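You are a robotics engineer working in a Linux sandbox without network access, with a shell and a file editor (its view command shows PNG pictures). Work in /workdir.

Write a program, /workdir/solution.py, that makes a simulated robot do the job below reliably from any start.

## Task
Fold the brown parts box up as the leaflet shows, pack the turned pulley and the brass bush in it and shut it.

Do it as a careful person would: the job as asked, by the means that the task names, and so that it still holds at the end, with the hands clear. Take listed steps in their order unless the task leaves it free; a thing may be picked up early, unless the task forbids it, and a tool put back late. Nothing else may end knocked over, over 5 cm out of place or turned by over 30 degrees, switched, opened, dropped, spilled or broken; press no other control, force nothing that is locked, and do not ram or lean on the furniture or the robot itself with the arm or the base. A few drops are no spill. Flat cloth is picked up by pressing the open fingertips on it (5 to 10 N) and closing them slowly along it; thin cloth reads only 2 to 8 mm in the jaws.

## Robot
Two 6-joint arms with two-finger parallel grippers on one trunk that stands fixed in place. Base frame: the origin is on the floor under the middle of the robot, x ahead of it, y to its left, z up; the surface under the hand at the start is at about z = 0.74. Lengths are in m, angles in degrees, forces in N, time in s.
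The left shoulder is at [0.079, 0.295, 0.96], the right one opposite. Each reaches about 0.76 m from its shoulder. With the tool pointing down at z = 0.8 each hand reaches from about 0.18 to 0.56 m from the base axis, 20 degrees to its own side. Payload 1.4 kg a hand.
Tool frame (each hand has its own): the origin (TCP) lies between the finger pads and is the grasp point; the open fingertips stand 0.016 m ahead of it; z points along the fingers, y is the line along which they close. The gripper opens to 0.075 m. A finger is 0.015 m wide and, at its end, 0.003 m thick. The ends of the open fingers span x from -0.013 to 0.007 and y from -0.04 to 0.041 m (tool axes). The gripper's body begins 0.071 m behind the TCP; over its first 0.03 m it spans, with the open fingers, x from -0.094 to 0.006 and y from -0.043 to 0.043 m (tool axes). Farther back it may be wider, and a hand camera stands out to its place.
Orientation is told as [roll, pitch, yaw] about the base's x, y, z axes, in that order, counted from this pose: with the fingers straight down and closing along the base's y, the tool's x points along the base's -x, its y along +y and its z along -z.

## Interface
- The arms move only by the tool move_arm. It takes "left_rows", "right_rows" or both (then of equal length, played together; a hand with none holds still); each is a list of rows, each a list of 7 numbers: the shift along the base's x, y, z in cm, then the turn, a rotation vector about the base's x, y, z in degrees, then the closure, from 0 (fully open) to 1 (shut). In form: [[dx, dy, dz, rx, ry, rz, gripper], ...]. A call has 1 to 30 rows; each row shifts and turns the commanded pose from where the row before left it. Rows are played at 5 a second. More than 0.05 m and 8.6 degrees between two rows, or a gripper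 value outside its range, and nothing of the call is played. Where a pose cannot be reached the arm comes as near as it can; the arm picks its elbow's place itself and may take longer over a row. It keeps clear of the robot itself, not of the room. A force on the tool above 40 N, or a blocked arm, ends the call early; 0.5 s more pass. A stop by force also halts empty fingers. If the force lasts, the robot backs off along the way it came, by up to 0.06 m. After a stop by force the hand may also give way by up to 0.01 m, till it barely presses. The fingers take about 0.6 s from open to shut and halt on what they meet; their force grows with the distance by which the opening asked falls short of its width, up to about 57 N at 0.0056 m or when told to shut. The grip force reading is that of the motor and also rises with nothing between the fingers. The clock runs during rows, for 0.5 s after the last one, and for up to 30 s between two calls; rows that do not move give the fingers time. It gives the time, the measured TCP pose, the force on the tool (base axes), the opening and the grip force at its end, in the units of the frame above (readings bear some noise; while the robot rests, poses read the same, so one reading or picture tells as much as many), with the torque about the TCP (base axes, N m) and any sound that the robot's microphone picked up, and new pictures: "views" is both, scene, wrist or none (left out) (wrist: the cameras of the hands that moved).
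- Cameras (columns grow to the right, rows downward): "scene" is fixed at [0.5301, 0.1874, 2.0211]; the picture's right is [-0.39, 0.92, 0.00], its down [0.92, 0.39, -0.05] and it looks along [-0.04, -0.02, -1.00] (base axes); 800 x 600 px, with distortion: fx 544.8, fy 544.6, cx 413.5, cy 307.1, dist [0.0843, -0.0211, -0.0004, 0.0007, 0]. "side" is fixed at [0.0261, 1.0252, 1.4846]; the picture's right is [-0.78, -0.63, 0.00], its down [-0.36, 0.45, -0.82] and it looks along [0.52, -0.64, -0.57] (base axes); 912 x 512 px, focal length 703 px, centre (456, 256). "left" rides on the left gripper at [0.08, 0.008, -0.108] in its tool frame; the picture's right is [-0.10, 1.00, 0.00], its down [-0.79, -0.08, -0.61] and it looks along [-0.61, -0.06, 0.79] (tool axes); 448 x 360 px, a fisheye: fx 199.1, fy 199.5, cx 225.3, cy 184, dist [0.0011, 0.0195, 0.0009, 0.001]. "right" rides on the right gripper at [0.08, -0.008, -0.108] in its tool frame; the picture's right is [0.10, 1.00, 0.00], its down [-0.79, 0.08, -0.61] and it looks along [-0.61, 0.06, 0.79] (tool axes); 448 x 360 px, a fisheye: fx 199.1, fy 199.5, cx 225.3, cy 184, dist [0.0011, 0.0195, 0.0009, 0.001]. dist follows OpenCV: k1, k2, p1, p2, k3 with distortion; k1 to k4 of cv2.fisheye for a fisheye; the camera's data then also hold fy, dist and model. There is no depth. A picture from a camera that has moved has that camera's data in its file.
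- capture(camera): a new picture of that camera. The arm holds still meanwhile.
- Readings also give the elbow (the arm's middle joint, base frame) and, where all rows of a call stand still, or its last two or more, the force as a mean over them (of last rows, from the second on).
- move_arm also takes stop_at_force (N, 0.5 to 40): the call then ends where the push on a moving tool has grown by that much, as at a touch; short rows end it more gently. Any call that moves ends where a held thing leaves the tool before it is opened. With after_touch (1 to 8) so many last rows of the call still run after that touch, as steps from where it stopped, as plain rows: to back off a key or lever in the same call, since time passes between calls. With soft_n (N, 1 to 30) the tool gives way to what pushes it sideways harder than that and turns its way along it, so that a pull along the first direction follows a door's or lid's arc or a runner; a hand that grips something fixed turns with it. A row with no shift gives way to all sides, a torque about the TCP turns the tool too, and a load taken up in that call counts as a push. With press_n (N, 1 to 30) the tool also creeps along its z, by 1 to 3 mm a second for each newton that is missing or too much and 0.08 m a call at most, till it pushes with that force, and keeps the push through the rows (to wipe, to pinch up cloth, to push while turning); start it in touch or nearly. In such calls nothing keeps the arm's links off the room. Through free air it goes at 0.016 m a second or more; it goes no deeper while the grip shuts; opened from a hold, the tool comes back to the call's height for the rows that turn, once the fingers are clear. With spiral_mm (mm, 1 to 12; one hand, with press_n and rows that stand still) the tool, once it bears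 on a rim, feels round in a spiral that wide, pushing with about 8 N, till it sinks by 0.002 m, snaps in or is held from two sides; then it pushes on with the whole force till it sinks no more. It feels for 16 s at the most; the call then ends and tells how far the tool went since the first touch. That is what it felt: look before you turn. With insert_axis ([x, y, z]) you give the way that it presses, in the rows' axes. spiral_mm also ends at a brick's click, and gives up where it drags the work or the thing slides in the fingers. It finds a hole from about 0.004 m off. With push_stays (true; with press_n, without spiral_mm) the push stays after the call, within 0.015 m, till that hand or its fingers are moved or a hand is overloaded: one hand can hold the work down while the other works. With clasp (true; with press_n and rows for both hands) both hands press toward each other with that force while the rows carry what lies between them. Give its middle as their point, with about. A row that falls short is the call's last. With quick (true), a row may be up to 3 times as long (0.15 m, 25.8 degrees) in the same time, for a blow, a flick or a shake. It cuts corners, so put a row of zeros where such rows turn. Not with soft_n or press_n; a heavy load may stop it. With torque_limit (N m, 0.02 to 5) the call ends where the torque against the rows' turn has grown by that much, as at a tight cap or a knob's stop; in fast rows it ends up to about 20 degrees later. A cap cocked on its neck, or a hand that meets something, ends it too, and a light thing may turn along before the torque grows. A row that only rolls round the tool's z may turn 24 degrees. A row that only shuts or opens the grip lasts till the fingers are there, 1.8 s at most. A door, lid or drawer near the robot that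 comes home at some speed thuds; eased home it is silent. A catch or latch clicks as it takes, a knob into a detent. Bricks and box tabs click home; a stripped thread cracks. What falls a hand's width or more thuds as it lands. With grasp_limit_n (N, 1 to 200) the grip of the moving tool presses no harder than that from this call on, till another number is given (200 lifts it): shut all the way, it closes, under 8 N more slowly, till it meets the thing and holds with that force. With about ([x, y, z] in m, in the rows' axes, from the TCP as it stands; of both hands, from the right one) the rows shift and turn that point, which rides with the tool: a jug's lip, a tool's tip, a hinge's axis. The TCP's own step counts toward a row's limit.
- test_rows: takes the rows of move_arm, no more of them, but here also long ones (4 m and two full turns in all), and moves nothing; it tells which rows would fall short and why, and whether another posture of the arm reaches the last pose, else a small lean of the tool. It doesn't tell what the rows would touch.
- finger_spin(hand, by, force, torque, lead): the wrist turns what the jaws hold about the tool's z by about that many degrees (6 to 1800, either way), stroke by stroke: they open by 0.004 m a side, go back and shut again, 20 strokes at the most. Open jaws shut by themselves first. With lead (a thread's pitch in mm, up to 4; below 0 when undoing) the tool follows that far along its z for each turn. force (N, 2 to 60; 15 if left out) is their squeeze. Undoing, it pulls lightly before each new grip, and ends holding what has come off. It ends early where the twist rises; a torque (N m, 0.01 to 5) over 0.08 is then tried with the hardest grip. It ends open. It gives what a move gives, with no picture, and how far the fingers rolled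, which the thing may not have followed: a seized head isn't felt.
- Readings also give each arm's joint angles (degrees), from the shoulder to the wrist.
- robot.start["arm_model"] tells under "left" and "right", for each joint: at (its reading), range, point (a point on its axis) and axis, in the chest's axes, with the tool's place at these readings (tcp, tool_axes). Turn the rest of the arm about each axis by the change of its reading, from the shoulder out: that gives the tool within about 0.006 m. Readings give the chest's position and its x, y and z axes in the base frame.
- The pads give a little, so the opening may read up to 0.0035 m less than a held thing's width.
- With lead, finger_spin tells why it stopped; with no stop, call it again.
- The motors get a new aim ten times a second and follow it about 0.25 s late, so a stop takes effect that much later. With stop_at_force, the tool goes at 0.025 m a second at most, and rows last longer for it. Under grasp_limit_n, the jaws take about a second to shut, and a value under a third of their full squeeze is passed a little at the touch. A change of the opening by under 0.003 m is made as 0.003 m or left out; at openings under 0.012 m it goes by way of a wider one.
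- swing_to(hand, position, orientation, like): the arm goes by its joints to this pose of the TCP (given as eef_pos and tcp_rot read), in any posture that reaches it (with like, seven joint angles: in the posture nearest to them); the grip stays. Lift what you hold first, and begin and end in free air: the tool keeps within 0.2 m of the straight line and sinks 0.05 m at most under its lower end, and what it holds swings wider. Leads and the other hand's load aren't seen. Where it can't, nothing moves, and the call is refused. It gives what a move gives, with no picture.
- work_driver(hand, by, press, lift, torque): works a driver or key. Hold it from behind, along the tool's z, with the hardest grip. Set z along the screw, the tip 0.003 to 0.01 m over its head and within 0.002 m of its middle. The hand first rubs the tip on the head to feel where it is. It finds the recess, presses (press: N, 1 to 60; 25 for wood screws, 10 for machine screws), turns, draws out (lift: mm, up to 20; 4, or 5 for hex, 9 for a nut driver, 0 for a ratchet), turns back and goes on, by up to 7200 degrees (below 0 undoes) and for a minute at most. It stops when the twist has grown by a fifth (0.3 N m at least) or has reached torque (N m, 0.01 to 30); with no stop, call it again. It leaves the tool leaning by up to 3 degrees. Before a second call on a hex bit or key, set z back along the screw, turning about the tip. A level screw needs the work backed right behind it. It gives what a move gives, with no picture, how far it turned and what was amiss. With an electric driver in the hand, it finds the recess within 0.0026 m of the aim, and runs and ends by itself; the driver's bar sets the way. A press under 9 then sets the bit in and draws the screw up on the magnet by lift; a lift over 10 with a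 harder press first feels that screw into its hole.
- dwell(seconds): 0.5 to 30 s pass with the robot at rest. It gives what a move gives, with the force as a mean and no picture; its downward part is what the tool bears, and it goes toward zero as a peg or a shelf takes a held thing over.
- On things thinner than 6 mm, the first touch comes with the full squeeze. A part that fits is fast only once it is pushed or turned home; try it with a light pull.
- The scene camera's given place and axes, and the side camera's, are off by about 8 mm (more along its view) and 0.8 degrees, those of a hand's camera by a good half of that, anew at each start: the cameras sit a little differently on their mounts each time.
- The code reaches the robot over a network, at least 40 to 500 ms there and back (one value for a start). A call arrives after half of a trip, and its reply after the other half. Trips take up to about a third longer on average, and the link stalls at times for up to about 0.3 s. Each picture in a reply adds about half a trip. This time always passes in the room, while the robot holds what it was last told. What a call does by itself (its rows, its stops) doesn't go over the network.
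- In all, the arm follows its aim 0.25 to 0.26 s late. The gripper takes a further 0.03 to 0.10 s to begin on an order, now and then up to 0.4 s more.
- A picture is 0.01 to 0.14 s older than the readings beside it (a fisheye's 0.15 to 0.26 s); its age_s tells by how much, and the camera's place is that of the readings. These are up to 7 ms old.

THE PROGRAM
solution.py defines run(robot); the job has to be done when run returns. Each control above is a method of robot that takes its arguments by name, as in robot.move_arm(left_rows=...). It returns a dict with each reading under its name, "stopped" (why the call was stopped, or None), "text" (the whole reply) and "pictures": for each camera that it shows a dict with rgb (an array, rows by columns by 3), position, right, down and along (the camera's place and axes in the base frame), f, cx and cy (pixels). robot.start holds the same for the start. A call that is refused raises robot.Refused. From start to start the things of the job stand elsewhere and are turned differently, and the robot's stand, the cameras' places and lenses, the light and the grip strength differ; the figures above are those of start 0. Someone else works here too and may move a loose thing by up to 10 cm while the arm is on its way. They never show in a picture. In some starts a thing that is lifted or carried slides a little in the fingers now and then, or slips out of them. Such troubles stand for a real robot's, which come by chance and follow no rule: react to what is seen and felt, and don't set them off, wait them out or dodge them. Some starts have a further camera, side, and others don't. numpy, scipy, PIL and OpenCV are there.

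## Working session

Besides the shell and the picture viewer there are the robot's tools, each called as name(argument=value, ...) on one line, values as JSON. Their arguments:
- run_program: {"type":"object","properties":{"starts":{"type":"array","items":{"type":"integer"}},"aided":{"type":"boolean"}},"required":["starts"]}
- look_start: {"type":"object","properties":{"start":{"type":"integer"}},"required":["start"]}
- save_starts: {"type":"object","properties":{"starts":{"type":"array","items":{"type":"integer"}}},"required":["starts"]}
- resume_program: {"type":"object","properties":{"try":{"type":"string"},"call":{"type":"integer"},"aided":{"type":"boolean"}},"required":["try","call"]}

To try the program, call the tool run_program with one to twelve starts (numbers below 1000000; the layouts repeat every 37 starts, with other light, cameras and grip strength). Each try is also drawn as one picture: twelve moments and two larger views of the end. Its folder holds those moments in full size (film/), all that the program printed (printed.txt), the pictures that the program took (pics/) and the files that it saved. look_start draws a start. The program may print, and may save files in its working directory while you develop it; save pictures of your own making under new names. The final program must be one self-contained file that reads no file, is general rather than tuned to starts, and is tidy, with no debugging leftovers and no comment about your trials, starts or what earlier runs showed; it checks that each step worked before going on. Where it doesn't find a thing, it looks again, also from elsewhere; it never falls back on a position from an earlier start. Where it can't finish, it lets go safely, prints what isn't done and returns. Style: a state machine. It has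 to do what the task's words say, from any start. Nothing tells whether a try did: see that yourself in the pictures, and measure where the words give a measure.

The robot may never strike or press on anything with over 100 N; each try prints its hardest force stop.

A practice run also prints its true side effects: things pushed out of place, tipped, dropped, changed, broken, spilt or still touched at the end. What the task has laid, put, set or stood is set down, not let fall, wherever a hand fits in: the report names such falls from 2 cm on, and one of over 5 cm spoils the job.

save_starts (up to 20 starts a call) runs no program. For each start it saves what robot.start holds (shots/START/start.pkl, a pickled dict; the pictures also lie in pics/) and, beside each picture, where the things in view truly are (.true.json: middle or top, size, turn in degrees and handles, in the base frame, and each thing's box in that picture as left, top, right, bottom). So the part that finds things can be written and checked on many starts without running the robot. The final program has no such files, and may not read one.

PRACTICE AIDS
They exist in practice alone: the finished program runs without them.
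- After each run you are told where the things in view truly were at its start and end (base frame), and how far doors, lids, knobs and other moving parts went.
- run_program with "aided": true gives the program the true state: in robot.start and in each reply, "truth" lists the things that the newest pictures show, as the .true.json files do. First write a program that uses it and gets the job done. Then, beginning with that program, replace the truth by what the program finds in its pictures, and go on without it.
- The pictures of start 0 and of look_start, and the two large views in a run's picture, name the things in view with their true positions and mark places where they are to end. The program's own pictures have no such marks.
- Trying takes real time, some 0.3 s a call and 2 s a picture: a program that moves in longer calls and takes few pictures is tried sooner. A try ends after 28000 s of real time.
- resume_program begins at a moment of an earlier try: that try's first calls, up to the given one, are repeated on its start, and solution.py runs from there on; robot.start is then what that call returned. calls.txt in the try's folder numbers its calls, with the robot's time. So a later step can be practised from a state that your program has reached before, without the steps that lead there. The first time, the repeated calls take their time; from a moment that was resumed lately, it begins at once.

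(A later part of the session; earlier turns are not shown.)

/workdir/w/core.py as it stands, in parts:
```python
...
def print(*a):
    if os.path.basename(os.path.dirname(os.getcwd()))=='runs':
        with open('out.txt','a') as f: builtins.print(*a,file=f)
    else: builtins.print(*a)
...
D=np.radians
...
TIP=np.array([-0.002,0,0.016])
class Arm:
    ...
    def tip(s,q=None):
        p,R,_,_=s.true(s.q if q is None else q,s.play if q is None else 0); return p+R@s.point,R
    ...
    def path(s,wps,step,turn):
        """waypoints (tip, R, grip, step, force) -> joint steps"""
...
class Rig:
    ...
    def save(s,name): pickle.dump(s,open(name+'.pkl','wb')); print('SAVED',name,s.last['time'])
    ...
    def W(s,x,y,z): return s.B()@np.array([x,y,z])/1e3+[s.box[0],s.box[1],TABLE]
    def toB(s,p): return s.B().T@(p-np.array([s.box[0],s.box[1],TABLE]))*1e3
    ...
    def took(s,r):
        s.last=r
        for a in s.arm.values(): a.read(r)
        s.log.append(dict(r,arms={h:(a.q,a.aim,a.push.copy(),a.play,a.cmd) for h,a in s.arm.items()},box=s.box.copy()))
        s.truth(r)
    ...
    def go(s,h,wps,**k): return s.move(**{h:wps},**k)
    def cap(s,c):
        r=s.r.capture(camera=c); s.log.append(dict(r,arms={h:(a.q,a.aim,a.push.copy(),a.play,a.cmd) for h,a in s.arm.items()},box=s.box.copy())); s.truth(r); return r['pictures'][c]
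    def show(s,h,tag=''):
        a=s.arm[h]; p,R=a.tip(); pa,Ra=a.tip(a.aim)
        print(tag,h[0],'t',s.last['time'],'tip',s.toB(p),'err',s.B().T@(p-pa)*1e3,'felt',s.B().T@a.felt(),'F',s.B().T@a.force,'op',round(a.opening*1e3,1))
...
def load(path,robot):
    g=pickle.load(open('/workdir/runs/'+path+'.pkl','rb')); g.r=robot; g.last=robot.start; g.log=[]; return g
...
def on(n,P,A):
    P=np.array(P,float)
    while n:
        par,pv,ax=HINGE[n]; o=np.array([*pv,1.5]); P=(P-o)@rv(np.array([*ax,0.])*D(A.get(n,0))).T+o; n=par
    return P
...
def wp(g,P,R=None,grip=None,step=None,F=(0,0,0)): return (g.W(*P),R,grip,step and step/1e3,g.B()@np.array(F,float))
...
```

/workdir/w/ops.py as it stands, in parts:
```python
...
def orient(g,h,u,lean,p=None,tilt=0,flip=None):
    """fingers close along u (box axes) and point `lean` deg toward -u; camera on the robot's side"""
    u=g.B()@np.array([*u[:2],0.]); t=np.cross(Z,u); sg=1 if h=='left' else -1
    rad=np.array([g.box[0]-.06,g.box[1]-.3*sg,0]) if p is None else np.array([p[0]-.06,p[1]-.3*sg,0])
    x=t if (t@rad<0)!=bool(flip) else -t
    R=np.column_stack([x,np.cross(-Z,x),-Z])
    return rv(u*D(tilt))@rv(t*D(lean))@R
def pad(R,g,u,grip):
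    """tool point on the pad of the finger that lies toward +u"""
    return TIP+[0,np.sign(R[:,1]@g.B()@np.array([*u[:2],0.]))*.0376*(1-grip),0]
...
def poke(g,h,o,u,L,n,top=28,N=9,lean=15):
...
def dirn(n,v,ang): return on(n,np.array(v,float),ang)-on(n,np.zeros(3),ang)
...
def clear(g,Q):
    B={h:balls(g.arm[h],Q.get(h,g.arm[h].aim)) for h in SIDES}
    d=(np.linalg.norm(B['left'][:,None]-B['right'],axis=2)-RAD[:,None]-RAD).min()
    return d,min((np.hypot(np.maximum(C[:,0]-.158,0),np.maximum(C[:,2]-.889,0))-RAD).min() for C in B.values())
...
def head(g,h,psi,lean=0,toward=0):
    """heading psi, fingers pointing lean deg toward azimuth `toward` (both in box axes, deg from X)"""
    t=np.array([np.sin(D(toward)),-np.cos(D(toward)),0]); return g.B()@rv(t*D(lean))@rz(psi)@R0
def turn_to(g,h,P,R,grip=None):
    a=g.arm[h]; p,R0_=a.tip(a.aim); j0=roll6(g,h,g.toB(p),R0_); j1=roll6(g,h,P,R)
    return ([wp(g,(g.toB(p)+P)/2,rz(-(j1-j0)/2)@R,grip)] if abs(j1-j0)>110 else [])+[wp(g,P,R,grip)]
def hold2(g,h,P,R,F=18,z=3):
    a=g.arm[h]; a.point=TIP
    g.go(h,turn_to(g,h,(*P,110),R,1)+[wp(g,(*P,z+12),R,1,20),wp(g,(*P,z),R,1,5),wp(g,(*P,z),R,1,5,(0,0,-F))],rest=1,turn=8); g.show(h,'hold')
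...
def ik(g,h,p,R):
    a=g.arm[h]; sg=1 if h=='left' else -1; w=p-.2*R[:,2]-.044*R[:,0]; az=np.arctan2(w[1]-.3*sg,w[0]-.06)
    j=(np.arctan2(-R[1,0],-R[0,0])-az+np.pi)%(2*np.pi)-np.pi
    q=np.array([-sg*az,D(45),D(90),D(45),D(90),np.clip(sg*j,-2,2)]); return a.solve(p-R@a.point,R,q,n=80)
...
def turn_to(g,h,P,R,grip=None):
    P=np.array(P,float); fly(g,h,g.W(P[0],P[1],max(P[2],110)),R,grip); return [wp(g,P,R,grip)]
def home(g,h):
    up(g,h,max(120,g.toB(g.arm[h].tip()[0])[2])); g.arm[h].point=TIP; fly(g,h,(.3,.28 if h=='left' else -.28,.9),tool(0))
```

```bash
cd /workdir && ls runs/025_start10 runs/025_start10/pics runs/025_start10/film; ls; ls w; cat w/fit.py; cat w/cam.py; cat w/geo.py
```

```text
runs/025_start10:
calls.txt
ears.pkl
film
film.png
log.pkl
out.txt
pics
printed.txt
solution.py

runs/025_start10/film:
00_151s.png
01_168s.png
02_180s.png
03_203s.png
04_229s.png
05_256s.png
06_270s.png
07_304s.png
08_342s.png
09_385s.png
10_409s.png
11_443s.png

runs/025_start10/pics:
194_side.json
194_side.png
pics
runs
shots
solution.py
start0
w
__pycache__
blank0.png
cal10.pkl
cam.py
collfit.py
core.py
fit.py
geo.py
leaf0.png
lib.py
m.png
o
ops.py
rect.py
scenes0.png
scenes1.png
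scenes2.png
scenes3.png
t1.py
t2.py
t3.py
t4.py
t5.py
top.py
top0.png
top1.png
import numpy as np,cv2
from scipy.ndimage import map_coordinates
from lib import *
HALF=[(0,-183.6),(33,-183.6),(35,-187),(66,-187),(68,-183.6),(86,-183.6),(89,-120),(93,-118.8),(137.7,-118.8),(147.7,-99.7),(147.7,-59),(149.7,-58),(149.7,58),(147.7,59),(147.7,99.2),(137.5,118.3),(94.7,118.3),None,(87,125.2),(97.4,128.1),(108.8,135.7),(121,151.3),(131.1,169.4),(136.8,183.5),(136.8,207),(87,226.2),(87,232.5),(82,232.5),(70.5,282.5),(0,282.5)]
CREASE=[((91.5,-55),(91.5,55)),((0,61.5),(88,61.5)),((0,-61.5),(28,-61.5)),((0,119.6),(84,119.6)),((0,232.5),(78,232.5)),((87,130),(87,225)),((97,58.3),(146,58.3)),((97,-58.3),(146,-58.3))]
SLIT=[((93.9,63),(93.9,116)),((93.9,-63),(93.9,-116)),((35,-55.4),(66,-55.4))]
def samples(step=5):
    out=[]
    segs=[(a,b,0) for a,b in zip(HALF,HALF[1:]) if a and b]+[(a,b,1) for a,b in CREASE]+[(a,b,2) for a,b in SLIT]
    for k,(a,b,kind) in enumerate(segs):
        a,b=np.array(a,float),np.array(b,float); L=np.linalg.norm(b-a)
        if L<8: continue
        d=(b-a)/L; n=np.array([d[1],-d[0]]); m=max(1,int((L-4)/step))
        for t in (np.arange(m)+0.5)/m:
            p=a+d*(2+t*(L-4))
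            for sx in (1,-1): out.append([p[0]*sx/1e3,p[1]/1e3,0.003,n[0]*sx,n[1],0,kind,k,t])
    return np.array(out),segs
S,SEGS=samples()
def measure(c,img,R,t,rng,S=S):
    P,N,kind=S[:,:3],S[:,3:6],S[:,6]
    uv=project(c,P,R,t); T=np.cross(N,[0,0,1]); tv=project(c,P+T*1e-3,R,t)-uv; tv/=np.linalg.norm(tv,axis=1)[:,None]+1e-9
    nv=np.stack([tv[:,1],-tv[:,0]],1); dn=((project(c,P+N*1e-3,R,t)-uv)*nv).sum(1); nv*=np.sign(dn)[:,None]
    o=np.arange(-rng-4,rng+4.01,0.5)
    q=uv[:,None,None]+o[None,:,None,None]*nv[:,None,None]+np.array([-1.5,0,1.5])[None,None,:,None]*tv[:,None,None]
    q=q.astype(np.float32).reshape(len(P),-1,2)
    prof=cv2.remap(img,q[...,0].copy(),q[...,1].copy(),cv2.INTER_LINEAR).reshape(len(P),len(o),3,3).mean(2)
    I=prof.sum(2)/3; ch=(prof[...,0]-prof[...,2])/(prof.sum(2)+10); rb=prof[...,0]-prof[...,2]
    c0=slice(8,len(o)-8); sh=lambda a,k:a[:,8+k:len(o)-8+k]
    inb=np.minimum(sh(ch,-4),sh(ch,-7))>0.11
    e=(sh(rb,-2)-sh(rb,2))/(sh(I,-5)+5)*inb*(sh(I,5)>0.45*sh(I,-5))
    both=(np.minimum(sh(ch,-8),sh(ch,8))>0.11)
    w=np.clip(np.abs(dn)*3.5*2,3,8).astype(int)
    rid=np.zeros_like(e)
    for k in np.unique(w):
        m=w==k; rid[m]=((np.minimum(sh(I,-k),sh(I,k))-(sh(I,-1)+sh(I,0)+sh(I,1))/3)/(sh(I,k)+5))[m]
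    sc=np.where(kind[:,None]==0,e/0.15,np.where(kind[:,None]==1,rid*both/0.03*(rid<0.2),rid*both/0.12))
    j=np.argmax(sc,1); i=np.arange(len(P)); best=sc[i,j]
    ok=(best>1)&(j>0)&(j<sc.shape[1]-1)&(uv[:,0]>5)&(uv[:,1]>5)&(uv[:,0]<img.shape[1]-5)&(uv[:,1]<img.shape[0]-5)&(np.abs(dn)>0.15)
    j=np.clip(j,1,sc.shape[1]-2); a,b=sc[i,j-1],sc[i,j+1]
    d=o[c0][j]+0.25*(a-b)/np.minimum(a+b-2*best,-1e-6)
    return ok,uv+nv*d[:,None],nv,np.abs(dn)
def fit(c,R,t,rngs=(24,24,16,12,8,5,3,3)):
    img=c['rgb'].astype(np.float32)
    for rng in rngs:
        ok,m,nv,dn=measure(c,img,R,t,rng,S if rng<10 else S[S[:,6]!=1]); P=(S if rng<10 else S[S[:,6]!=1])[ok,:3]; m=m[ok]; nv=nv[ok]
        for it in range(6):
            f=lambda x:((project(c,P,R@rv(x[3:]).T,t+x[:3])-m)*nv).sum(1)
            r=f(np.zeros(6)); J=np.stack([(f(np.eye(6)[k]*1e-5)-r)/1e-5 for k in range(6)],1)
            s=max(0.5,1.5*np.median(np.abs(r))); w=1/(1+(r/s)**2)
            H=J.T@(J*w[:,None])+np.diag([1e4]*3+[1e2]*3); x=-np.linalg.solve(H,J.T@(w*r)); R=R@rv(x[3:]).T; t=t+x[:3]
    return R,t,dict(ok=ok,r=r,dn=dn[ok],m=m,cov=np.linalg.inv(H)*s*s)
def camR(c): u,_,v=np.linalg.svd(np.array([c['right'],c['down'],c['along']],float)); return u@v
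def draw(c,R,t,info=None,z=2):
    im=cv2.resize(c['rgb'][...,::-1].copy(),None,fx=z,fy=z,interpolation=cv2.INTER_CUBIC)
    for p in project(c,S[:,:3],R,t): cv2.circle(im,tuple(((p+.5)*z).astype(int)),1,(0,0,255),-1)
    if info:
        for p in info['m']: cv2.circle(im,tuple(((p+.5)*z).astype(int)),1,(0,255,0),-1)
    return im
import numpy as np, cv2
def project(c,P,R=None,t=None):
    if R is None: R=np.array([c['right'],c['down'],c['along']],float); t=np.array(c['position'],float)
    q=(np.asarray(P,float)-t)@R.T
    x,y,z=q[...,0],q[...,1],q[...,2]
    d=c.get('dist'); m=c.get('model')
    if m=='fisheye':
        r=np.hypot(x,y)+1e-12; th=np.arctan2(r,z); t2=th*th
        td=th*(1+t2*(d[0]+t2*(d[1]+t2*(d[2]+t2*d[3]))))
        u,v=td*x/r,td*y/r
    else:
        z=np.maximum(z,1e-3);u,v=x/z,y/z
        if d is not None:
            r2=np.minimum(u*u+v*v,4); k=1+r2*(d[0]+r2*(d[1]+r2*d[4]))
            u,v=u*k+2*d[2]*u*v+d[3]*(r2+2*u*u),v*k+d[2]*(r2+2*v*v)+2*d[3]*u*v
    return np.stack([c['f']*u+c['cx'],c.get('fy',c['f'])*v+c['cy']],-1)
import json,glob,numpy as np,collections
acc=collections.defaultdict(list)
def things(i):
    T={}
    for f in glob.glob(f'/workdir/shots/{i}/pics/*.true.json'):
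        for t in json.load(open(f))['things']: T[t['name']]=t
    return T
def frame(T):
    b=T['brown parts box']; c=np.array(b['centre'][:2]); y=np.radians(b['yaw'])
    ns=[n for n in ('lid','inner wall','back wall','wall top','front wall','tuck flap') if 'brown parts box '+n in T]
    P=np.array([T['brown parts box '+n]['centre'][:2] for n in ns]+[c])
    u,s,v=np.linalg.svd(P-P.mean(0)); Y=v[0]
    if Y@np.array([-np.sin(y),np.cos(y)])<0: Y=-Y
    return c,np.array([[Y[1],-Y[0]],Y])
if __name__=='__main__':
  for i in range(37):
    T=things(i); c,R=frame(T)
    for n,t in T.items():
        if n.startswith('brown'):
            for k in ('centre','pivot','top'):
                if k in t: acc[n,k].append(np.r_[R@(np.array(t[k][:2])-c),t[k][2]])
            if 'handles' in t: acc[n,'h'].append(np.r_[R@(np.array(t['handles'][0][:2])-c),0])
            if 'axis' in t: acc[n,'ax'].append(np.r_[R@(np.array(t['axis'][:2])),0]/1000)
  for k,v in acc.items(): print(k[0][16:],k[1],len(v),np.round(np.mean(v,0)*1000,1))
  names=set()
  for i in range(40): names|=set(things(i))
  print([n for n in names if not n.startswith('brown')])
  import pickle
  for i in range(37):
    s=pickle.load(open(f'/workdir/shots/{i}/start.pkl','rb')); T=things(i); l=T.get('leaflet')
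    p=s['pictures']['scene']
    print(i,p['position'],round(p['f']),p['rgb'].shape[:2],l and (l['centre'][:2],l['yaw']), s['chest position'])
```

View /workdir/start0/pics/000_side.png

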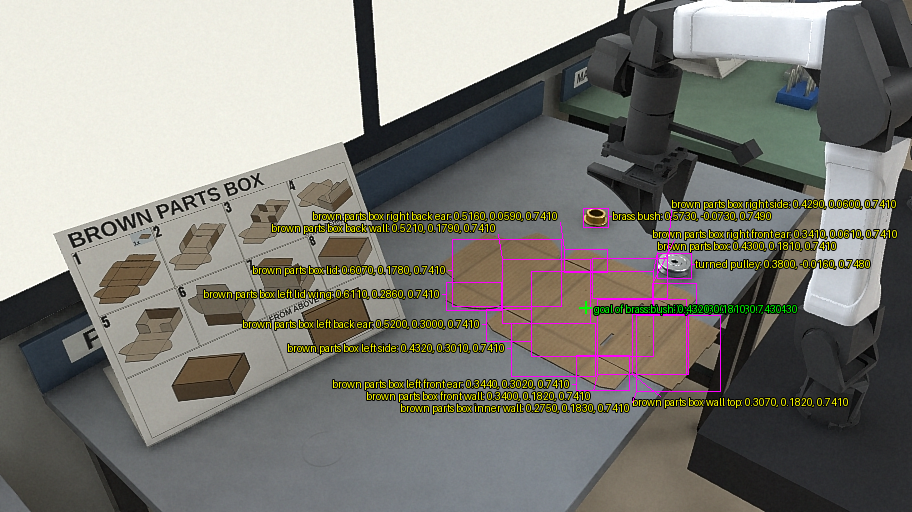

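View /workdir/runs/025_start10/pics/194_side.png

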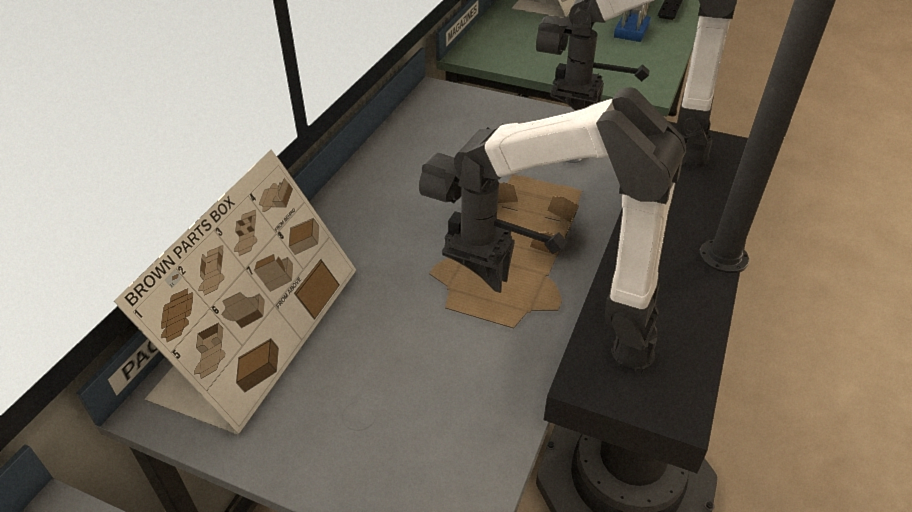

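View /workdir/w/blank0.png

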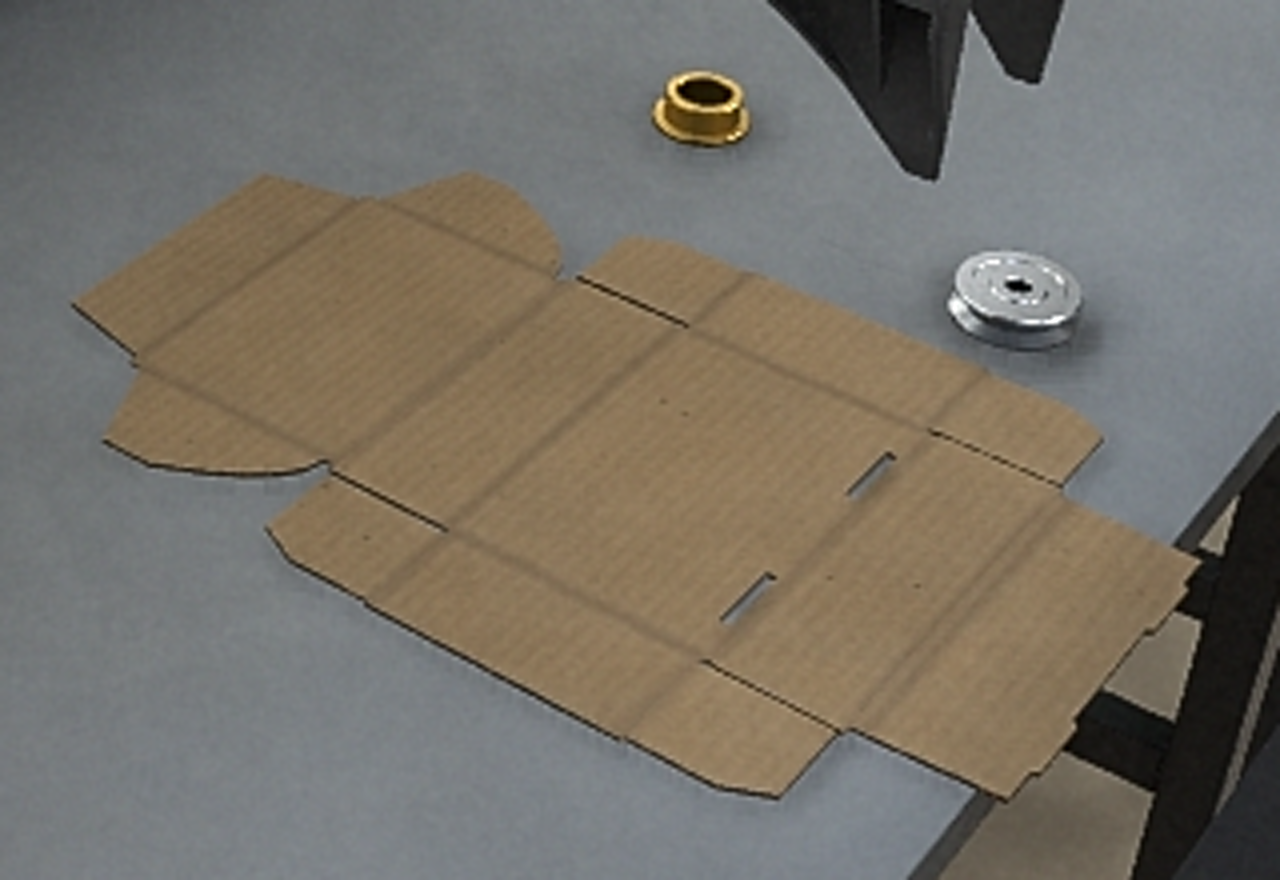

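```bash
cd /workdir && cat > solution.py <<'EOF'
import sys,os
sys.path.insert(0,'/workdir/w')
from ops import *
def run(robot):
    g=load('025_start10/ears',robot); h='right'; a=g.arm[h]
    hold2(g,'left',(-25,15),head(g,'left',0,15,-90),18); g.ang()
    R=orient(g,h,(0,-1),15,g.W(0,-184,0)); g.go(h,turn_to(g,h,(0,-190,100),R,.5))
    poke(g,h,(0,-126.4),(0,-1),57.2,'iw'); g.save('poked')
    # curl the chain with the pad of the outer finger
    lean=25; u=np.array([0,-1.,0]); R=orient(g,h,u,lean,g.W(0,-184,0)); a.point=pad(R,g,u,.5)
    g.go(h,[wp(g,(0,-194,1),R,.5,8)])
    f=u*np.sin(D(lean))+Z*np.cos(D(lean))
    for t in (4,10,20,30,40,50,60):
        ang=dict(fw=t,wt=.45*t,iw=.4*t); E=on('iw',(0,-183.6,0),ang); ab=t*1.85
        d=dirn('iw',u,ang); P=E-12*(f if ab<90-lean else d); P[2]=max(P[2],.5)
        g.go(h,[wp(g,P,R,.5,8,dirn('iw',Z,ang)*1.5)]); g.show(h,str(t)); g.ang()
    g.took(g.r.dwell(seconds=5)); g.ang(); g.cap('side')
    p=g.toB(a.tip(a.aim)[0]); g.go(h,[wp(g,p+(0,-70,5),R,.5,15)]); g.ang(); g.save('curl')
EOF
```

```text
(no output)
```

resume_program(try="025_start10", call=151, aided=true)

```text
start 10: the program ran to its end; ended at 484 s after 19 calls; force stops 0; side effects: pk box is still touched; picture: runs/026_start10/film.png
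truly, at the start (base frame, m): brown parts box middle [0.341, 0.069, 0.741], turned -101.0 degrees; turned pulley middle [0.417, -0.137, 0.748], turned 157.0 degrees; brown parts box inside top [0.343, 0.068, 0.743], turned -101.0 degrees; brass bush middle [0.46, -0.23, 0.749], turned 157.0 degrees; brown parts box right back ear middle [0.405, -0.066, 0.741], turned to 0.0 degrees (shut 90.0, open 0.0); brown parts box right side middle [0.319, -0.05, 0.741], turned to -0.0 degrees (shut 90.0, open 0.0); brown parts box front wall middle [0.252, 0.085, 0.741], turned to -0.0 degrees (shut 90.0, open 0.0); brown parts box left side middle [0.364, 0.187, 0.741], turned to -0.0 degrees (shut 90.0, open 0.0); brown parts box wall top middle [0.22, 0.091, 0.741], turned to -0.0 degrees (shut 90.0, open 0.0); brown parts box left front ear middle [0.277, 0.203, 0.741], turned to -0.0 degrees (shut 90.0, open 0.0); brown parts box right lid wing middle [0.498, -0.07, 0.741], turned to 0.0 degrees (shut 90.0, open 0.0); brown parts box right front ear middle [0.233, -0.034, 0.741], turned to -0.0 degrees (shut 90.0, open 0.0); brown parts box back wall middle [0.431, 0.052, 0.741], turned to -0.0 degrees (shut 90.0, open 0.0); brown parts box inner wall middle [0.189, 0.097, 0.741], turned to -0.0 degrees (shut 90.0, open 0.0); brown parts box left back ear middle [0.45, 0.171, 0.741], turned to 0.0 degrees (shut 90.0, open 0.0); brown parts box lid middle [0.515, 0.036, 0.741], turned to -0.0 degrees (shut 90.0, open 0.0)
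truly, at the end (base frame, m): brown parts box middle [0.361, -0.058, 0.741], turned 1.0 degrees; turned pulley middle [0.342, -0.373, 0.748], turned 157.0 degrees; brown parts box inside top [0.361, -0.057, 0.743], turned 1.0 degrees; brass bush middle [0.434, -0.376, 0.749], turned 157.0 degrees; brown parts box left back ear middle [0.29, 0.002, 0.776], turned to 83.1 degrees (shut 90.0, open 0.0); brown parts box inner wall middle [0.364, -0.19, 0.803], turned to 1.2 degrees (shut 90.0, open 0.0); brown parts box left side middle [0.263, -0.061, 0.77], turned to 77.4 degrees (shut 90.0, open 0.0); brown parts box back wall middle [0.359, 0.032, 0.741], turned to 0.1 degrees (shut 90.0, open 0.0); brown parts box wall top middle [0.364, -0.167, 0.781], turned to 1.1 degrees (shut 90.0, open 0.0); brown parts box left front ear middle [0.293, -0.122, 0.776], turned to 83.1 degrees (shut 90.0, open 0.0); brown parts box front wall middle [0.363, -0.142, 0.76], turned to 40.1 degrees (shut 90.0, open 0.0); brown parts box right back ear middle [0.431, 0.005, 0.778], turned to 83.0 degrees (shut 90.0, open 0.0); brown parts box right side middle [0.461, -0.056, 0.769], turned to 73.2 degrees (shut 90.0, open 0.0); brown parts box right front ear middle [0.434, -0.118, 0.778], turned to 84.0 degrees (shut 90.0, open 0.0); brown parts box lid middle [0.357, 0.118, 0.742], turned to 0.0 degrees (shut 90.0, open 0.0); brown parts box left lid wing middle [0.249, 0.118, 0.742], turned to 0.2 degrees (shut 90.0, open 0.0)
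truly, parts that move: brown parts box right back ear turns from 90 (shut) to 0 (open) degrees: 0 at the start, -1.7 to 140.7 on the way, 83 at the end; brown parts box right side turns from 90 (shut) to 0 (open) degrees: -0 at the start, -0 to 84.2 on the way, 73.2 at the end; brown parts box front wall turns from 90 (shut) to 0 (open) degrees: -0 at the start, -0.2 to 75.4 on the way, 40.1 at the end; brown parts box left side turns from 90 (shut) to 0 (open) degrees: -0 at the start, -0 to 85 on the way, 77.4 at the end; brown parts box wall top turns from 90 (shut) to 0 (open) degrees: -0 at the start, -0 to 12.1 on the way, 1.1 at the end; brown parts box left front ear turns from 90 (shut) to 0 (open) degrees: -0 at the start, -1.2 to 140.4 on the way, 83.1 at the end; brown parts box right lid wing turns from 90 (shut) to 0 (open) degrees: 0 at the start, 0 to 0.3 on the way, 0.3 at the end; brown parts box right front ear turns from 90 (shut) to 0 (open) degrees: -0 at the start, -0 to 141.8 on the way, 84 at the end
```

```bash
/workdir/w/o
```

```text
== runs/026_start10
hold l t 449.3 tip [-26.1  18.6   0.4] err [-1.1  3.6 -2.6] felt [  0.    0.1 -16.9] F [ 1.6  0.6 20.5] op 0.0
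 box [0.361, -0.059, 0.741] 1.0 0 {'lbe': 83, 'lfe': 83, 'ls': 78, 'rbe': 83, 'rfe': 84, 'rs': 73, 'wt': 1}
bite r t 455.1 tip [  -1.7 -187.8    0.8] err [-1.7 -4.2  0.8] felt [-0.3  9.6 -7.5] F [ -1.2 -10.6   9.9] op 37.5
lift 6.2 r t 457.8 tip [   0.  -177.8   23.1] err [ 0.  -0.9 -3.7] felt [-0.4  8.1 -3.3] F [-0.4 -8.4 -0.7] op 37.8
held 6.3 r t 463.4 tip [   0.3 -177.    23.8] err [ 0.3 -0.1 -3.1] felt [-0.3  8.  -3.3] F [ 0.2 -9.6  0.6] op 37.8
poked box [0.361, -0.058, 0.741] 1.0 0 {'iw': 1, 'lbe': 83, 'lfe': 83, 'ls': 78, 'rbe': 83, 'rfe': 84, 'rs': 73, 'wt': 1}
SAVED poked 465.5
4 r t 467.6 tip [  -4.  -182.2    1.7] err [-3.9 -4.1  0.5] felt [-0.   0.9  0.6] F [ 1.7 -2.8 -1.1] op 37.2
 box [0.361, -0.058, 0.741] 1.0 0 {'iw': 1, 'lbe': 83, 'lfe': 83, 'ls': 78, 'rbe': 83, 'rfe': 84, 'rs': 73, 'wt': 1}
10 r t 468.9 tip [  -2.7 -180.4   18.9] err [-2.7 -5.5 -0.3] felt [ 0.1  2.1 -1.6] F [-0.2 -2.5 -1.3] op 37.2
 box [0.361, -0.058, 0.741] 1.0 0 {'fw': 6, 'iw': 3, 'lbe': 83, 'lfe': 83, 'ls': 78, 'rbe': 83, 'rfe': 84, 'rs': 73, 'wt': 3}
20 r t 470.4 tip [  -2.9 -170.6   47. ] err [-2.9 -7.1 -0.1] felt [-0.1  2.9 -1.7] F [-0.6 -4.1 -1.8] op 37.5
 box [0.361, -0.058, 0.741] 1.0 0 {'fw': 14, 'iw': 9, 'lbe': 83, 'lfe': 83, 'ls': 78, 'rbe': 83, 'rfe': 84, 'rs': 73, 'wt': 10}
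30 r t 471.8 tip [  -2.5 -154.1   70.6] err [-2.5 -8.8 -0.1] felt [-0.1  3.8 -2.4] F [-0.8 -3.1 -1. ] op 37.5
 box [0.361, -0.058, 0.741] 1.0 0 {'fw': 26, 'iw': 11, 'lbe': 83, 'lfe': 83, 'ls': 78, 'rbe': 83, 'rfe': 84, 'rs': 73, 'wt': 12}
40 r t 473.3 tip [  -1.2 -128.5   86.4] err [-1.2 -4.9 -1.3] felt [ 0.1  2.5 -0. ] F [-0.4 -2.2 -1. ] op 37.2
 box [0.361, -0.058, 0.741] 1.0 0 {'fw': 43, 'iw': 10, 'lbe': 83, 'lfe': 83, 'ls': 78, 'rbe': 83, 'rfe': 84, 'rs': 73, 'wt': 11}
50 r t 474.8 tip [  -1.3 -103.8   98. ] err [-1.3 -3.3  0.3] felt [ 0.2  2.3 -0.5] F [ 0.1 -1.6 -0.5] op 37.2
 box [0.361, -0.058, 0.741] 1.0 0 {'fw': 59, 'iw': 8, 'lbe': 83, 'lfe': 83, 'ls': 78, 'rbe': 83, 'rfe': 84, 'rs': 73, 'wt': 9}
60 r t 476.2 tip [ -2.  -79.2 101.6] err [-2.  -3.1  0.2] felt [-0.   1.9 -1. ] F [-2.3 -2.5  1.2] op 37.2
 box [0.361, -0.058, 0.741] 1.0 0 {'fw': 74, 'iw': 7, 'lbe': 83, 'lfe': 85, 'ls': 77, 'rbe': 83, 'rfe': 84, 'rs': 73, 'wt': 8}
 box [0.361, -0.058, 0.741] 1.0 0 {'fw': 75, 'iw': 6, 'lbe': 83, 'lfe': 86, 'ls': 77, 'rbe': 83, 'rfe': 84, 'rs': 73, 'wt': 7}
 box [0.361, -0.058, 0.741] 1.0 0 {'fw': 40, 'iw': 1, 'lbe': 83, 'lfe': 83, 'ls': 77, 'rbe': 83, 'rfe': 84, 'rs': 73, 'wt': 1}
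SAVED curl 483.9
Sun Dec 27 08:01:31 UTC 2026
```

```bash
cd /workdir
cat > w/t6.py <<'EOF'
from ops import *
class Rb: start={}
g=load('026_start10/curl',Rb)
for Y,lean in ((15,15),(15,25),(30,15),(30,20),(35,25)):
    g.arm['left'].point=TIP; ql,e=ik(g,'left',g.W(-25,Y,3),head(g,'left',0,lean,-90))
    out=[]
    for X in (0,-40,40):
        g.arm['right'].point=TIP
        qr,e2=ik(g,'right',g.W(X,-58,22),head(g,'right',0,0,90)); out.append((round(clear(g,dict(left=ql,right=qr))[0]*1e3),round(e2*1e3,1)))
    print(Y,lean,round(e*1e3,1),out)
EOF
cd w && python t6.py; tail -3 ../runs/026_start10/calls.txt
```

```text
15 15 0.0 [(-11, np.float64(0.0)), (-33, np.float64(0.0)), (6, np.float64(0.0))]
15 25 0.0 [(8, np.float64(0.0)), (-10, np.float64(0.0)), (9, np.float64(0.0))]
30 15 0.0 [(0, np.float64(0.0)), (-17, np.float64(0.0)), (8, np.float64(0.0))]
30 20 0.0 [(12, np.float64(0.0)), (-10, np.float64(0.0)), (8, np.float64(0.0))]
35 25 0.0 [(16, np.float64(0.0)), (-3, np.float64(0.0)), (7, np.float64(0.0))]
168 481.9 s dwell
169 482.1 s capture
170 483.9 s move_arm
```

```bash
cd /workdir && cat > solution.py <<'EOF'
import sys,os
sys.path.insert(0,'/workdir/w')
from ops import *
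def run(robot):
    g=load('026_start10/curl',robot); h='right'; a=g.arm[h]
    R=head(g,'left',0,20,-90); g.go('left',[wp(g,(-25,15,3)),wp(g,(-25,15,12)),wp(g,(-25,32,12),R,1,10),wp(g,(-25,32,3),R,1,5),wp(g,(-25,32,3),R,1,5,(0,0,-18))],rest=1); g.ang()
    X=10; r=35
    def at(ang,lean,w=None):
        Ai=on('iw',(X,-126.4-r,0),ang); w=w or min(70,(Ai[1]+63+1.5)/np.cos(D(lean)))
        P=Ai+np.array([0,np.cos(D(lean)),np.sin(D(lean))])*(-w/2); return P,head(g,h,0,lean,90),1-w/75.2
    a.point=TIP
    P,R,gr=at(dict(fw=25,wt=0,iw=0),30,60); g.go(h,[wp(g,P+(0,-30,20),R,gr,15),wp(g,P+(0,0,10),R,gr,10)])
    for fw,t,lean,w in ((45,0,30,60),(60,10,30,60),(75,20,30,60),(85,35,30,55),(88,50,30,50),(90,65,30,50),(90,80,30,None),(90,95,30,None),(90,110,28,None),(90,125,24,None),(90,140,20,None),(90,152,14,None),(90,162,9,None),(90,170,5,None)):
        g.go(h,[wp(g,*at(dict(fw=fw,wt=t/2,iw=t/2),lean,w),6)]); g.show(h,'%d %d'%(fw,t)); g.ang()
        if t in (50,95,140): g.cap('right')
    g.save('roll')
    P,R,gr=at(dict(fw=90,wt=90,iw=90),2); g.go(h,[wp(g,P,R,gr,4)]); g.ang(); g.go(h,[wp(g,P,R,1,4)],rest=3); g.show(h); g.ang(); print(g.angles)
    g.go(h,[wp(g,P,R,.6,4)]); g.go(h,[wp(g,P+(0,0,80),R,.6,10)]); g.ang(); home(g,'right'); home(g,'left'); g.ang(); g.save('front'); g.cap('side')
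EOF
```

```text
(no output)
```

resume_program(try="026_start10", call=170, aided=true)

```text
start 10: the program ran to its end; ended at 525 s after 28 calls; force stops 0; side effects: none; picture: runs/027_start10/film.png
truly, at the start (base frame, m): brown parts box middle [0.341, 0.069, 0.741], turned -101.0 degrees; turned pulley middle [0.417, -0.137, 0.748], turned 157.0 degrees; brown parts box inside top [0.343, 0.068, 0.743], turned -101.0 degrees; brass bush middle [0.46, -0.23, 0.749], turned 157.0 degrees; brown parts box right back ear middle [0.405, -0.066, 0.741], turned to 0.0 degrees (shut 90.0, open 0.0); brown parts box right side middle [0.319, -0.05, 0.741], turned to -0.0 degrees (shut 90.0, open 0.0); brown parts box front wall middle [0.252, 0.085, 0.741], turned to -0.0 degrees (shut 90.0, open 0.0); brown parts box left side middle [0.364, 0.187, 0.741], turned to -0.0 degrees (shut 90.0, open 0.0); brown parts box wall top middle [0.22, 0.091, 0.741], turned to -0.0 degrees (shut 90.0, open 0.0); brown parts box left front ear middle [0.277, 0.203, 0.741], turned to -0.0 degrees (shut 90.0, open 0.0); brown parts box right lid wing middle [0.498, -0.07, 0.741], turned to 0.0 degrees (shut 90.0, open 0.0); brown parts box right front ear middle [0.233, -0.034, 0.741], turned to -0.0 degrees (shut 90.0, open 0.0); brown parts box back wall middle [0.431, 0.052, 0.741], turned to -0.0 degrees (shut 90.0, open 0.0); brown parts box inner wall middle [0.189, 0.097, 0.741], turned to -0.0 degrees (shut 90.0, open 0.0); brown parts box left back ear middle [0.45, 0.171, 0.741], turned to 0.0 degrees (shut 90.0, open 0.0); brown parts box lid middle [0.515, 0.036, 0.741], turned to -0.0 degrees (shut 90.0, open 0.0)
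truly, at the end (base frame, m): brown parts box middle [0.368, -0.06, 0.741], turned 1.0 degrees; turned pulley middle [0.342, -0.373, 0.748], turned 157.0 degrees; brown parts box inside top [0.368, -0.058, 0.743], turned 1.0 degrees; brass bush middle [0.434, -0.376, 0.749], turned 157.0 degrees; brown parts box inner wall middle [0.37, -0.153, 0.824], turned to 7.0 degrees (shut 90.0, open 0.0); brown parts box wall top middle [0.37, -0.155, 0.792], turned to 33.3 degrees (shut 90.0, open 0.0); brown parts box lid flap middle [0.364, 0.198, 0.742], turned to 0.0 degrees (shut 90.0, open 0.0); brown parts box left front ear middle [0.3, -0.122, 0.776], turned to 83.1 degrees (shut 90.0, open 0.0); brown parts box front wall middle [0.37, -0.138, 0.765], turned to 54.2 degrees (shut 90.0, open 0.0); brown parts box left lid wing middle [0.257, 0.118, 0.742], turned to 0.2 degrees (shut 90.0, open 0.0); brown parts box lid middle [0.365, 0.117, 0.742], turned to -0.2 degrees (shut 90.0, open 0.0); brown parts box right front ear middle [0.438, -0.12, 0.776], turned to 84.0 degrees (shut 90.0, open 0.0); brown parts box left side middle [0.27, -0.061, 0.77], turned to 77.2 degrees (shut 90.0, open 0.0); brown parts box right lid wing middle [0.473, 0.121, 0.742], turned to 0.3 degrees (shut 90.0, open 0.0); brown parts box left back ear middle [0.297, 0.004, 0.776], turned to 77.6 degrees (shut 90.0, open 0.0); brown parts box back wall middle [0.367, 0.031, 0.742], turned to 0.1 degrees (shut 90.0, open 0.0)
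truly, parts that move: brown parts box right back ear turns from 90 (shut) to 0 (open) degrees: 0 at the start, 0 to 83 on the way, 81 at the end; brown parts box right side turns from 90 (shut) to 0 (open) degrees: -0 at the start, -0 to 79.5 on the way, 78.4 at the end; brown parts box front wall turns from 90 (shut) to 0 (open) degrees: -0 at the start, -0 to 95.5 on the way, 54.2 at the end; brown parts box left side turns from 90 (shut) to 0 (open) degrees: -0 at the start, -0 to 79.4 on the way, 77.2 at the end; brown parts box wall top turns from 90 (shut) to 0 (open) degrees: -0 at the start, -0 to 60.8 on the way, 33.3 at the end; brown parts box left front ear turns from 90 (shut) to 0 (open) degrees: -0 at the start, -0 to 124.2 on the way, 83.1 at the end; brown parts box right lid wing turns from 90 (shut) to 0 (open) degrees: 0 at the start, 0 to 0.3 on the way, 0.3 at the end; brown parts box right front ear turns from 90 (shut) to 0 (open) degrees: -0 at the start, -0 to 126.7 on the way, 84 at the end
```

```bash
/workdir/w/o
```

```text
== runs/027_start10
 box [0.368, -0.06, 0.741] 1.0 0 {'fw': 40, 'iw': 1, 'lbe': 82, 'lfe': 83, 'ls': 77, 'rbe': 81, 'rfe': 84, 'rs': 78, 'wt': 1}
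45 0 r t 492.3 tip [   7.5 -162.7   53.6] err [-2.5 -3.6 -2.5] felt [-0.   0.6 -0.2] F [ 0.5 -1.4 -0.9] op 60.2
 box [0.368, -0.06, 0.741] 1.0 0 {'fw': 49, 'iw': 1, 'lbe': 82, 'lfe': 83, 'ls': 77, 'rbe': 81, 'rfe': 84, 'rs': 79, 'wt': 1}
60 10 r t 494.2 tip [   8.2 -136.8   72.5] err [-1.8 -4.  -2.9] felt [ 0.   0.8 -0.6] F [-1.2 -1.2 -1.7] op 59.9
 box [0.368, -0.06, 0.741] 1.0 0 {'fw': 62, 'iw': 2, 'lbe': 82, 'lfe': 83, 'ls': 77, 'rbe': 81, 'rfe': 84, 'rs': 79, 'wt': 3}
75 20 r t 496.2 tip [   7.8 -106.7   82.8] err [-2.2 -5.1 -1.6] felt [-0.   1.5 -1.5] F [-0.9 -1.1 -1.2] op 59.9
 box [0.368, -0.06, 0.741] 1.0 0 {'fw': 79, 'iw': 3, 'lbe': 82, 'lfe': 86, 'ls': 76, 'rbe': 81, 'rfe': 87, 'rs': 79, 'wt': 3}
85 35 r t 497.9 tip [  8.  -80.2  82.9] err [-2.  -7.5 -0.4] felt [ 0.1  2.4 -1.8] F [-2.2 -2.4  1.6] op 54.9
 box [0.368, -0.06, 0.741] 1.0 0 {'fw': 91, 'iw': 6, 'lbe': 82, 'lfe': 92, 'ls': 76, 'rbe': 81, 'rfe': 93, 'rs': 79, 'wt': 7}
88 50 r t 499.1 tip [  7.9 -67.1  80.8] err [-2.1 -9.6  2.9] felt [ 0.   3.8 -4.3] F [-2.3 -3.5  2.7] op 49.8
 box [0.368, -0.06, 0.741] 1.0 0 {'fw': 94, 'iw': 10, 'lbe': 82, 'lfe': 106, 'ls': 76, 'rbe': 81, 'rfe': 111, 'rs': 79, 'wt': 12}
90 65 r t 500.6 tip [  7.  -56.8  74. ] err [-3.  -8.4  5. ] felt [ 0.3  3.5 -4. ] F [-0.2 -2.1  4.7] op 49.8
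 box [0.368, -0.06, 0.741] 1.0 0 {'fw': 95, 'iw': 13, 'lbe': 82, 'lfe': 109, 'ls': 75, 'rbe': 81, 'rfe': 119, 'rs': 79, 'wt': 28}
90 80 r t 501.7 tip [  7.2 -50.6  66.5] err [-2.8 -6.9  6.2] felt [ 0.5  3.3 -4.8] F [ 0.  -3.3  5.9] op 46.8
 box [0.368, -0.06, 0.741] 1.0 0 {'fw': 95, 'iw': 13, 'lbe': 82, 'lfe': 109, 'ls': 75, 'rbe': 81, 'rfe': 119, 'rs': 79, 'wt': 42}
90 95 r t 502.8 tip [  6.8 -48.   60.7] err [-3.2 -5.  10.4] felt [ 1.   3.2 -5. ] F [-0.7 -4.3  7.5] op 49.8
 box [0.368, -0.06, 0.741] 1.0 0 {'fw': 95, 'iw': 12, 'lbe': 82, 'lfe': 115, 'ls': 77, 'rbe': 81, 'rfe': 123, 'rs': 79, 'wt': 52}
90 110 r t 504.1 tip [  8.1 -46.3  59.5] err [-1.9 -2.8 17.7] felt [  0.6   5.  -10.8] F [-4.2 -6.9 10.7] op 46.8
 box [0.368, -0.06, 0.741] 1.0 0 {'fw': 95, 'iw': 14, 'lbe': 81, 'lfe': 116, 'ls': 77, 'rbe': 81, 'rfe': 125, 'rs': 79, 'wt': 53}
90 125 r t 505.2 tip [  8.  -43.4  60.9] err [-2.   1.8 25.6] felt [  0.4   5.5 -15.3] F [-2.8 -6.8 12.4] op 41.7
 box [0.368, -0.06, 0.741] 1.0 0 {'fw': 95, 'iw': 14, 'lbe': 81, 'lfe': 117, 'ls': 77, 'rbe': 81, 'rfe': 125, 'rs': 79, 'wt': 54}
90 140 r t 506.5 tip [  8.1 -42.   61.7] err [-1.9  6.  31.6] felt [  0.6   4.7 -17.1] F [-2.7 -5.8 14.7] op 36.1
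 box [0.368, -0.06, 0.741] 1.0 0 {'fw': 95, 'iw': 17, 'lbe': 81, 'lfe': 118, 'ls': 77, 'rbe': 81, 'rfe': 124, 'rs': 79, 'wt': 54}
90 152 r t 508.1 tip [  8.4 -44.   62.4] err [-1.6  6.8 34.8] felt [  0.6   4.  -19.4] F [-4.5 -5.6 16.3] op 29.1
 box [0.368, -0.06, 0.741] 1.0 0 {'fw': 95, 'iw': 20, 'lbe': 81, 'lfe': 120, 'ls': 78, 'rbe': 81, 'rfe': 125, 'rs': 79, 'wt': 53}
90 162 r t 509.0 tip [  9.1 -44.4  63.3] err [-0.9  9.1 37.2] felt [  0.3   2.8 -21. ] F [-2.1 -5.4 18. ] op 22.4
 box [0.368, -0.06, 0.741] 1.0 0 {'fw': 96, 'iw': 17, 'lbe': 80, 'lfe': 122, 'ls': 78, 'rbe': 81, 'rfe': 127, 'rs': 79, 'wt': 56}
!! clearance [11.9 70.6]
90 170 r t 510.1 tip [  9.4 -43.3  63.9] err [-0.6 12.6 38.7] felt [  0.4   1.3 -21. ] F [-2.6 -3.3 18.4] op 17.4
 box [0.368, -0.06, 0.741] 1.0 0 {'fw': 95, 'iw': 15, 'lbe': 80, 'lfe': 122, 'ls': 78, 'rbe': 81, 'rfe': 126, 'rs': 79, 'wt': 58}
SAVED roll 510.1
!! clearance [11.3 70.6]
 box [0.368, -0.06, 0.741] 1.0 0 {'fw': 95, 'iw': 15, 'lbe': 79, 'lfe': 123, 'ls': 79, 'rbe': 81, 'rfe': 124, 'rs': 79, 'wt': 59}
!! clearance [11.3 70.6]
 r t 513.1 tip [  9.7 -36.7  64.9] err [-0.3 22.1 40.5] felt [  1.2  -0.8 -18.5] F [-2.3 -1.  18.6] op 0.0
 box [0.368, -0.06, 0.741] 1.0 0 {'fw': 95, 'iw': 15, 'lbe': 79, 'lfe': 123, 'ls': 79, 'rbe': 81, 'rfe': 122, 'rs': 79, 'wt': 60}
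{'right back ear': 81.0, 'right side': 79.3, 'front wall': 94.7, 'left side': 79.0, 'wall top': 60.1, 'left front ear': 123.0, 'right lid wing': 0.3, 'right front ear': 122.3, 'back wall': 0.2, 'inner wall': 15
!! clearance [11.3 70.6]
!! clearance [10.7 70.6]
 box [0.368, -0.059, 0.741] 1.0 0 {'fw': 79, 'iw': 8, 'lbe': 78, 'lfe': 87, 'ls': 78, 'rbe': 81, 'rfe': 87, 'rs': 79, 'wt': 38}
 box [0.368, -0.06, 0.741] 1.0 0 {'fw': 54, 'iw': 7, 'lbe': 78, 'lfe': 83, 'ls': 77, 'rbe': 81, 'rfe': 84, 'rs': 78, 'wt': 33}
SAVED front 524.6
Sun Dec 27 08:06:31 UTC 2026
```

```bash
cd /workdir; for d in runs/01[2-9]*; do echo "== $d"; grep -E "fold|held" $d/out.txt | cut -c1-200; done
```

```text
== runs/012_start10
== runs/013_start10
== runs/014_start10
  fold ls aim 70 implied 66.5 true 14.6 F [-0.4  2.4 -0.7]
  fold ls aim 15 implied 16.25 true 9.1 F [-0.2 -0.2  1.2]
  fold ls aim 90 implied 88.5 true 10.2 F [-0.6  1.4 -0.1]
  fold ls aim 35 implied 35.5 true 10.2 F [-0.3 -0.9  1.2]
  fold ls aim 105 implied 103.0 true 10.2 F [-0.1  0.5 -0.4]
  fold ls aim 50 implied 51.25 true 10.2 F [ 0.  -1.2  1.3]
  fold ls aim 115 implied 115.0 true 10.2 F [-1.  -0.6  0.2]
  fold ls aim 60 implied 59.75 true 10.2 F [-0.9 -1.   0.9]
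  fold ls aim 125 implied 124.5 true 10.2 F [-1.6 -0.6  0.9]
  fold ls aim 70 implied 69.5 true 10.2 F [ 0.  -1.8  0.6]
== runs/015_start10
  fold ls aim 70 implied 48.0 true 49.7 F [-6.7  1.1  3.3]
  fold ls aim 15 implied 11.0 true 14.1 F [-3.4 -1.6  2.7]
  fold ls aim 90 implied 70.75 true 73.6 F [-2.9  0.4 -0.5]
  fold ls aim 35 implied 28.0 true 42.0 F [-0.7 -1.8  1.2]
  fold ls aim 105 implied 90.0 true 93.2 F [-2.7  2.2  0.6]
  fold ls aim 50 implied 44.25 true 55.1 F [-0.  -1.7  0.4]
  fold ls aim 115 implied 101.75 true 105.6 F [-3.6  0.2  1.5]
  fold ls aim 60 implied 53.75 true 62.5 F [ 0.2 -1.9  0.8]
  fold ls aim 125 implied 113.5 true 116.6 F [-3.8 -0.5  1.2]
  fold ls aim 70 implied 63.25 true 69.7 F [ 0.4 -2.7  0.4]
== runs/016_start10
held implied 119.25 true 116.3 felt [ 1.9 -0.1 -1.4]
== runs/017_start10
== runs/018_start10
== runs/019_start10
held 22.5 l t 84.9 tip [-140.9    1.4   23.3] err [ 2.   1.4 -4. ] felt [ 7.6 -0.4 -2.7] F [-7.9 -0.1 -1.2] op 38.6
fold 130.7 l t 91.5 tip [-59.7   1.3  37.3] err [ 0.2  1.3 -0.8] felt [ 2.  -0.1 -2.3] F [-1.   0.1  3. ] op 38.1
folded from 132.7 box [0.341, 0.069, 0.741] -101.0 0 {'ls': 78}
held 18.9 r t 126.3 tip [142.    2.7  20.2] err [-0.9  2.7 -7.1] felt [-6.9 -0.3  1. ] F [ 7.9  1.  -1.8] op 38.6
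fold 130.9 r t 132.9 tip [61.   3.2 37.2] err [ 1.1  3.2 -0.9] felt [-2.2 -0.2 -1.5] F [ 3.2 -1.7  1.9] op 38.1
folded from 132.1 box [0.341, 0.069, 0.741] -101.0 0 {'ls': 78, 'rs': 78}
```

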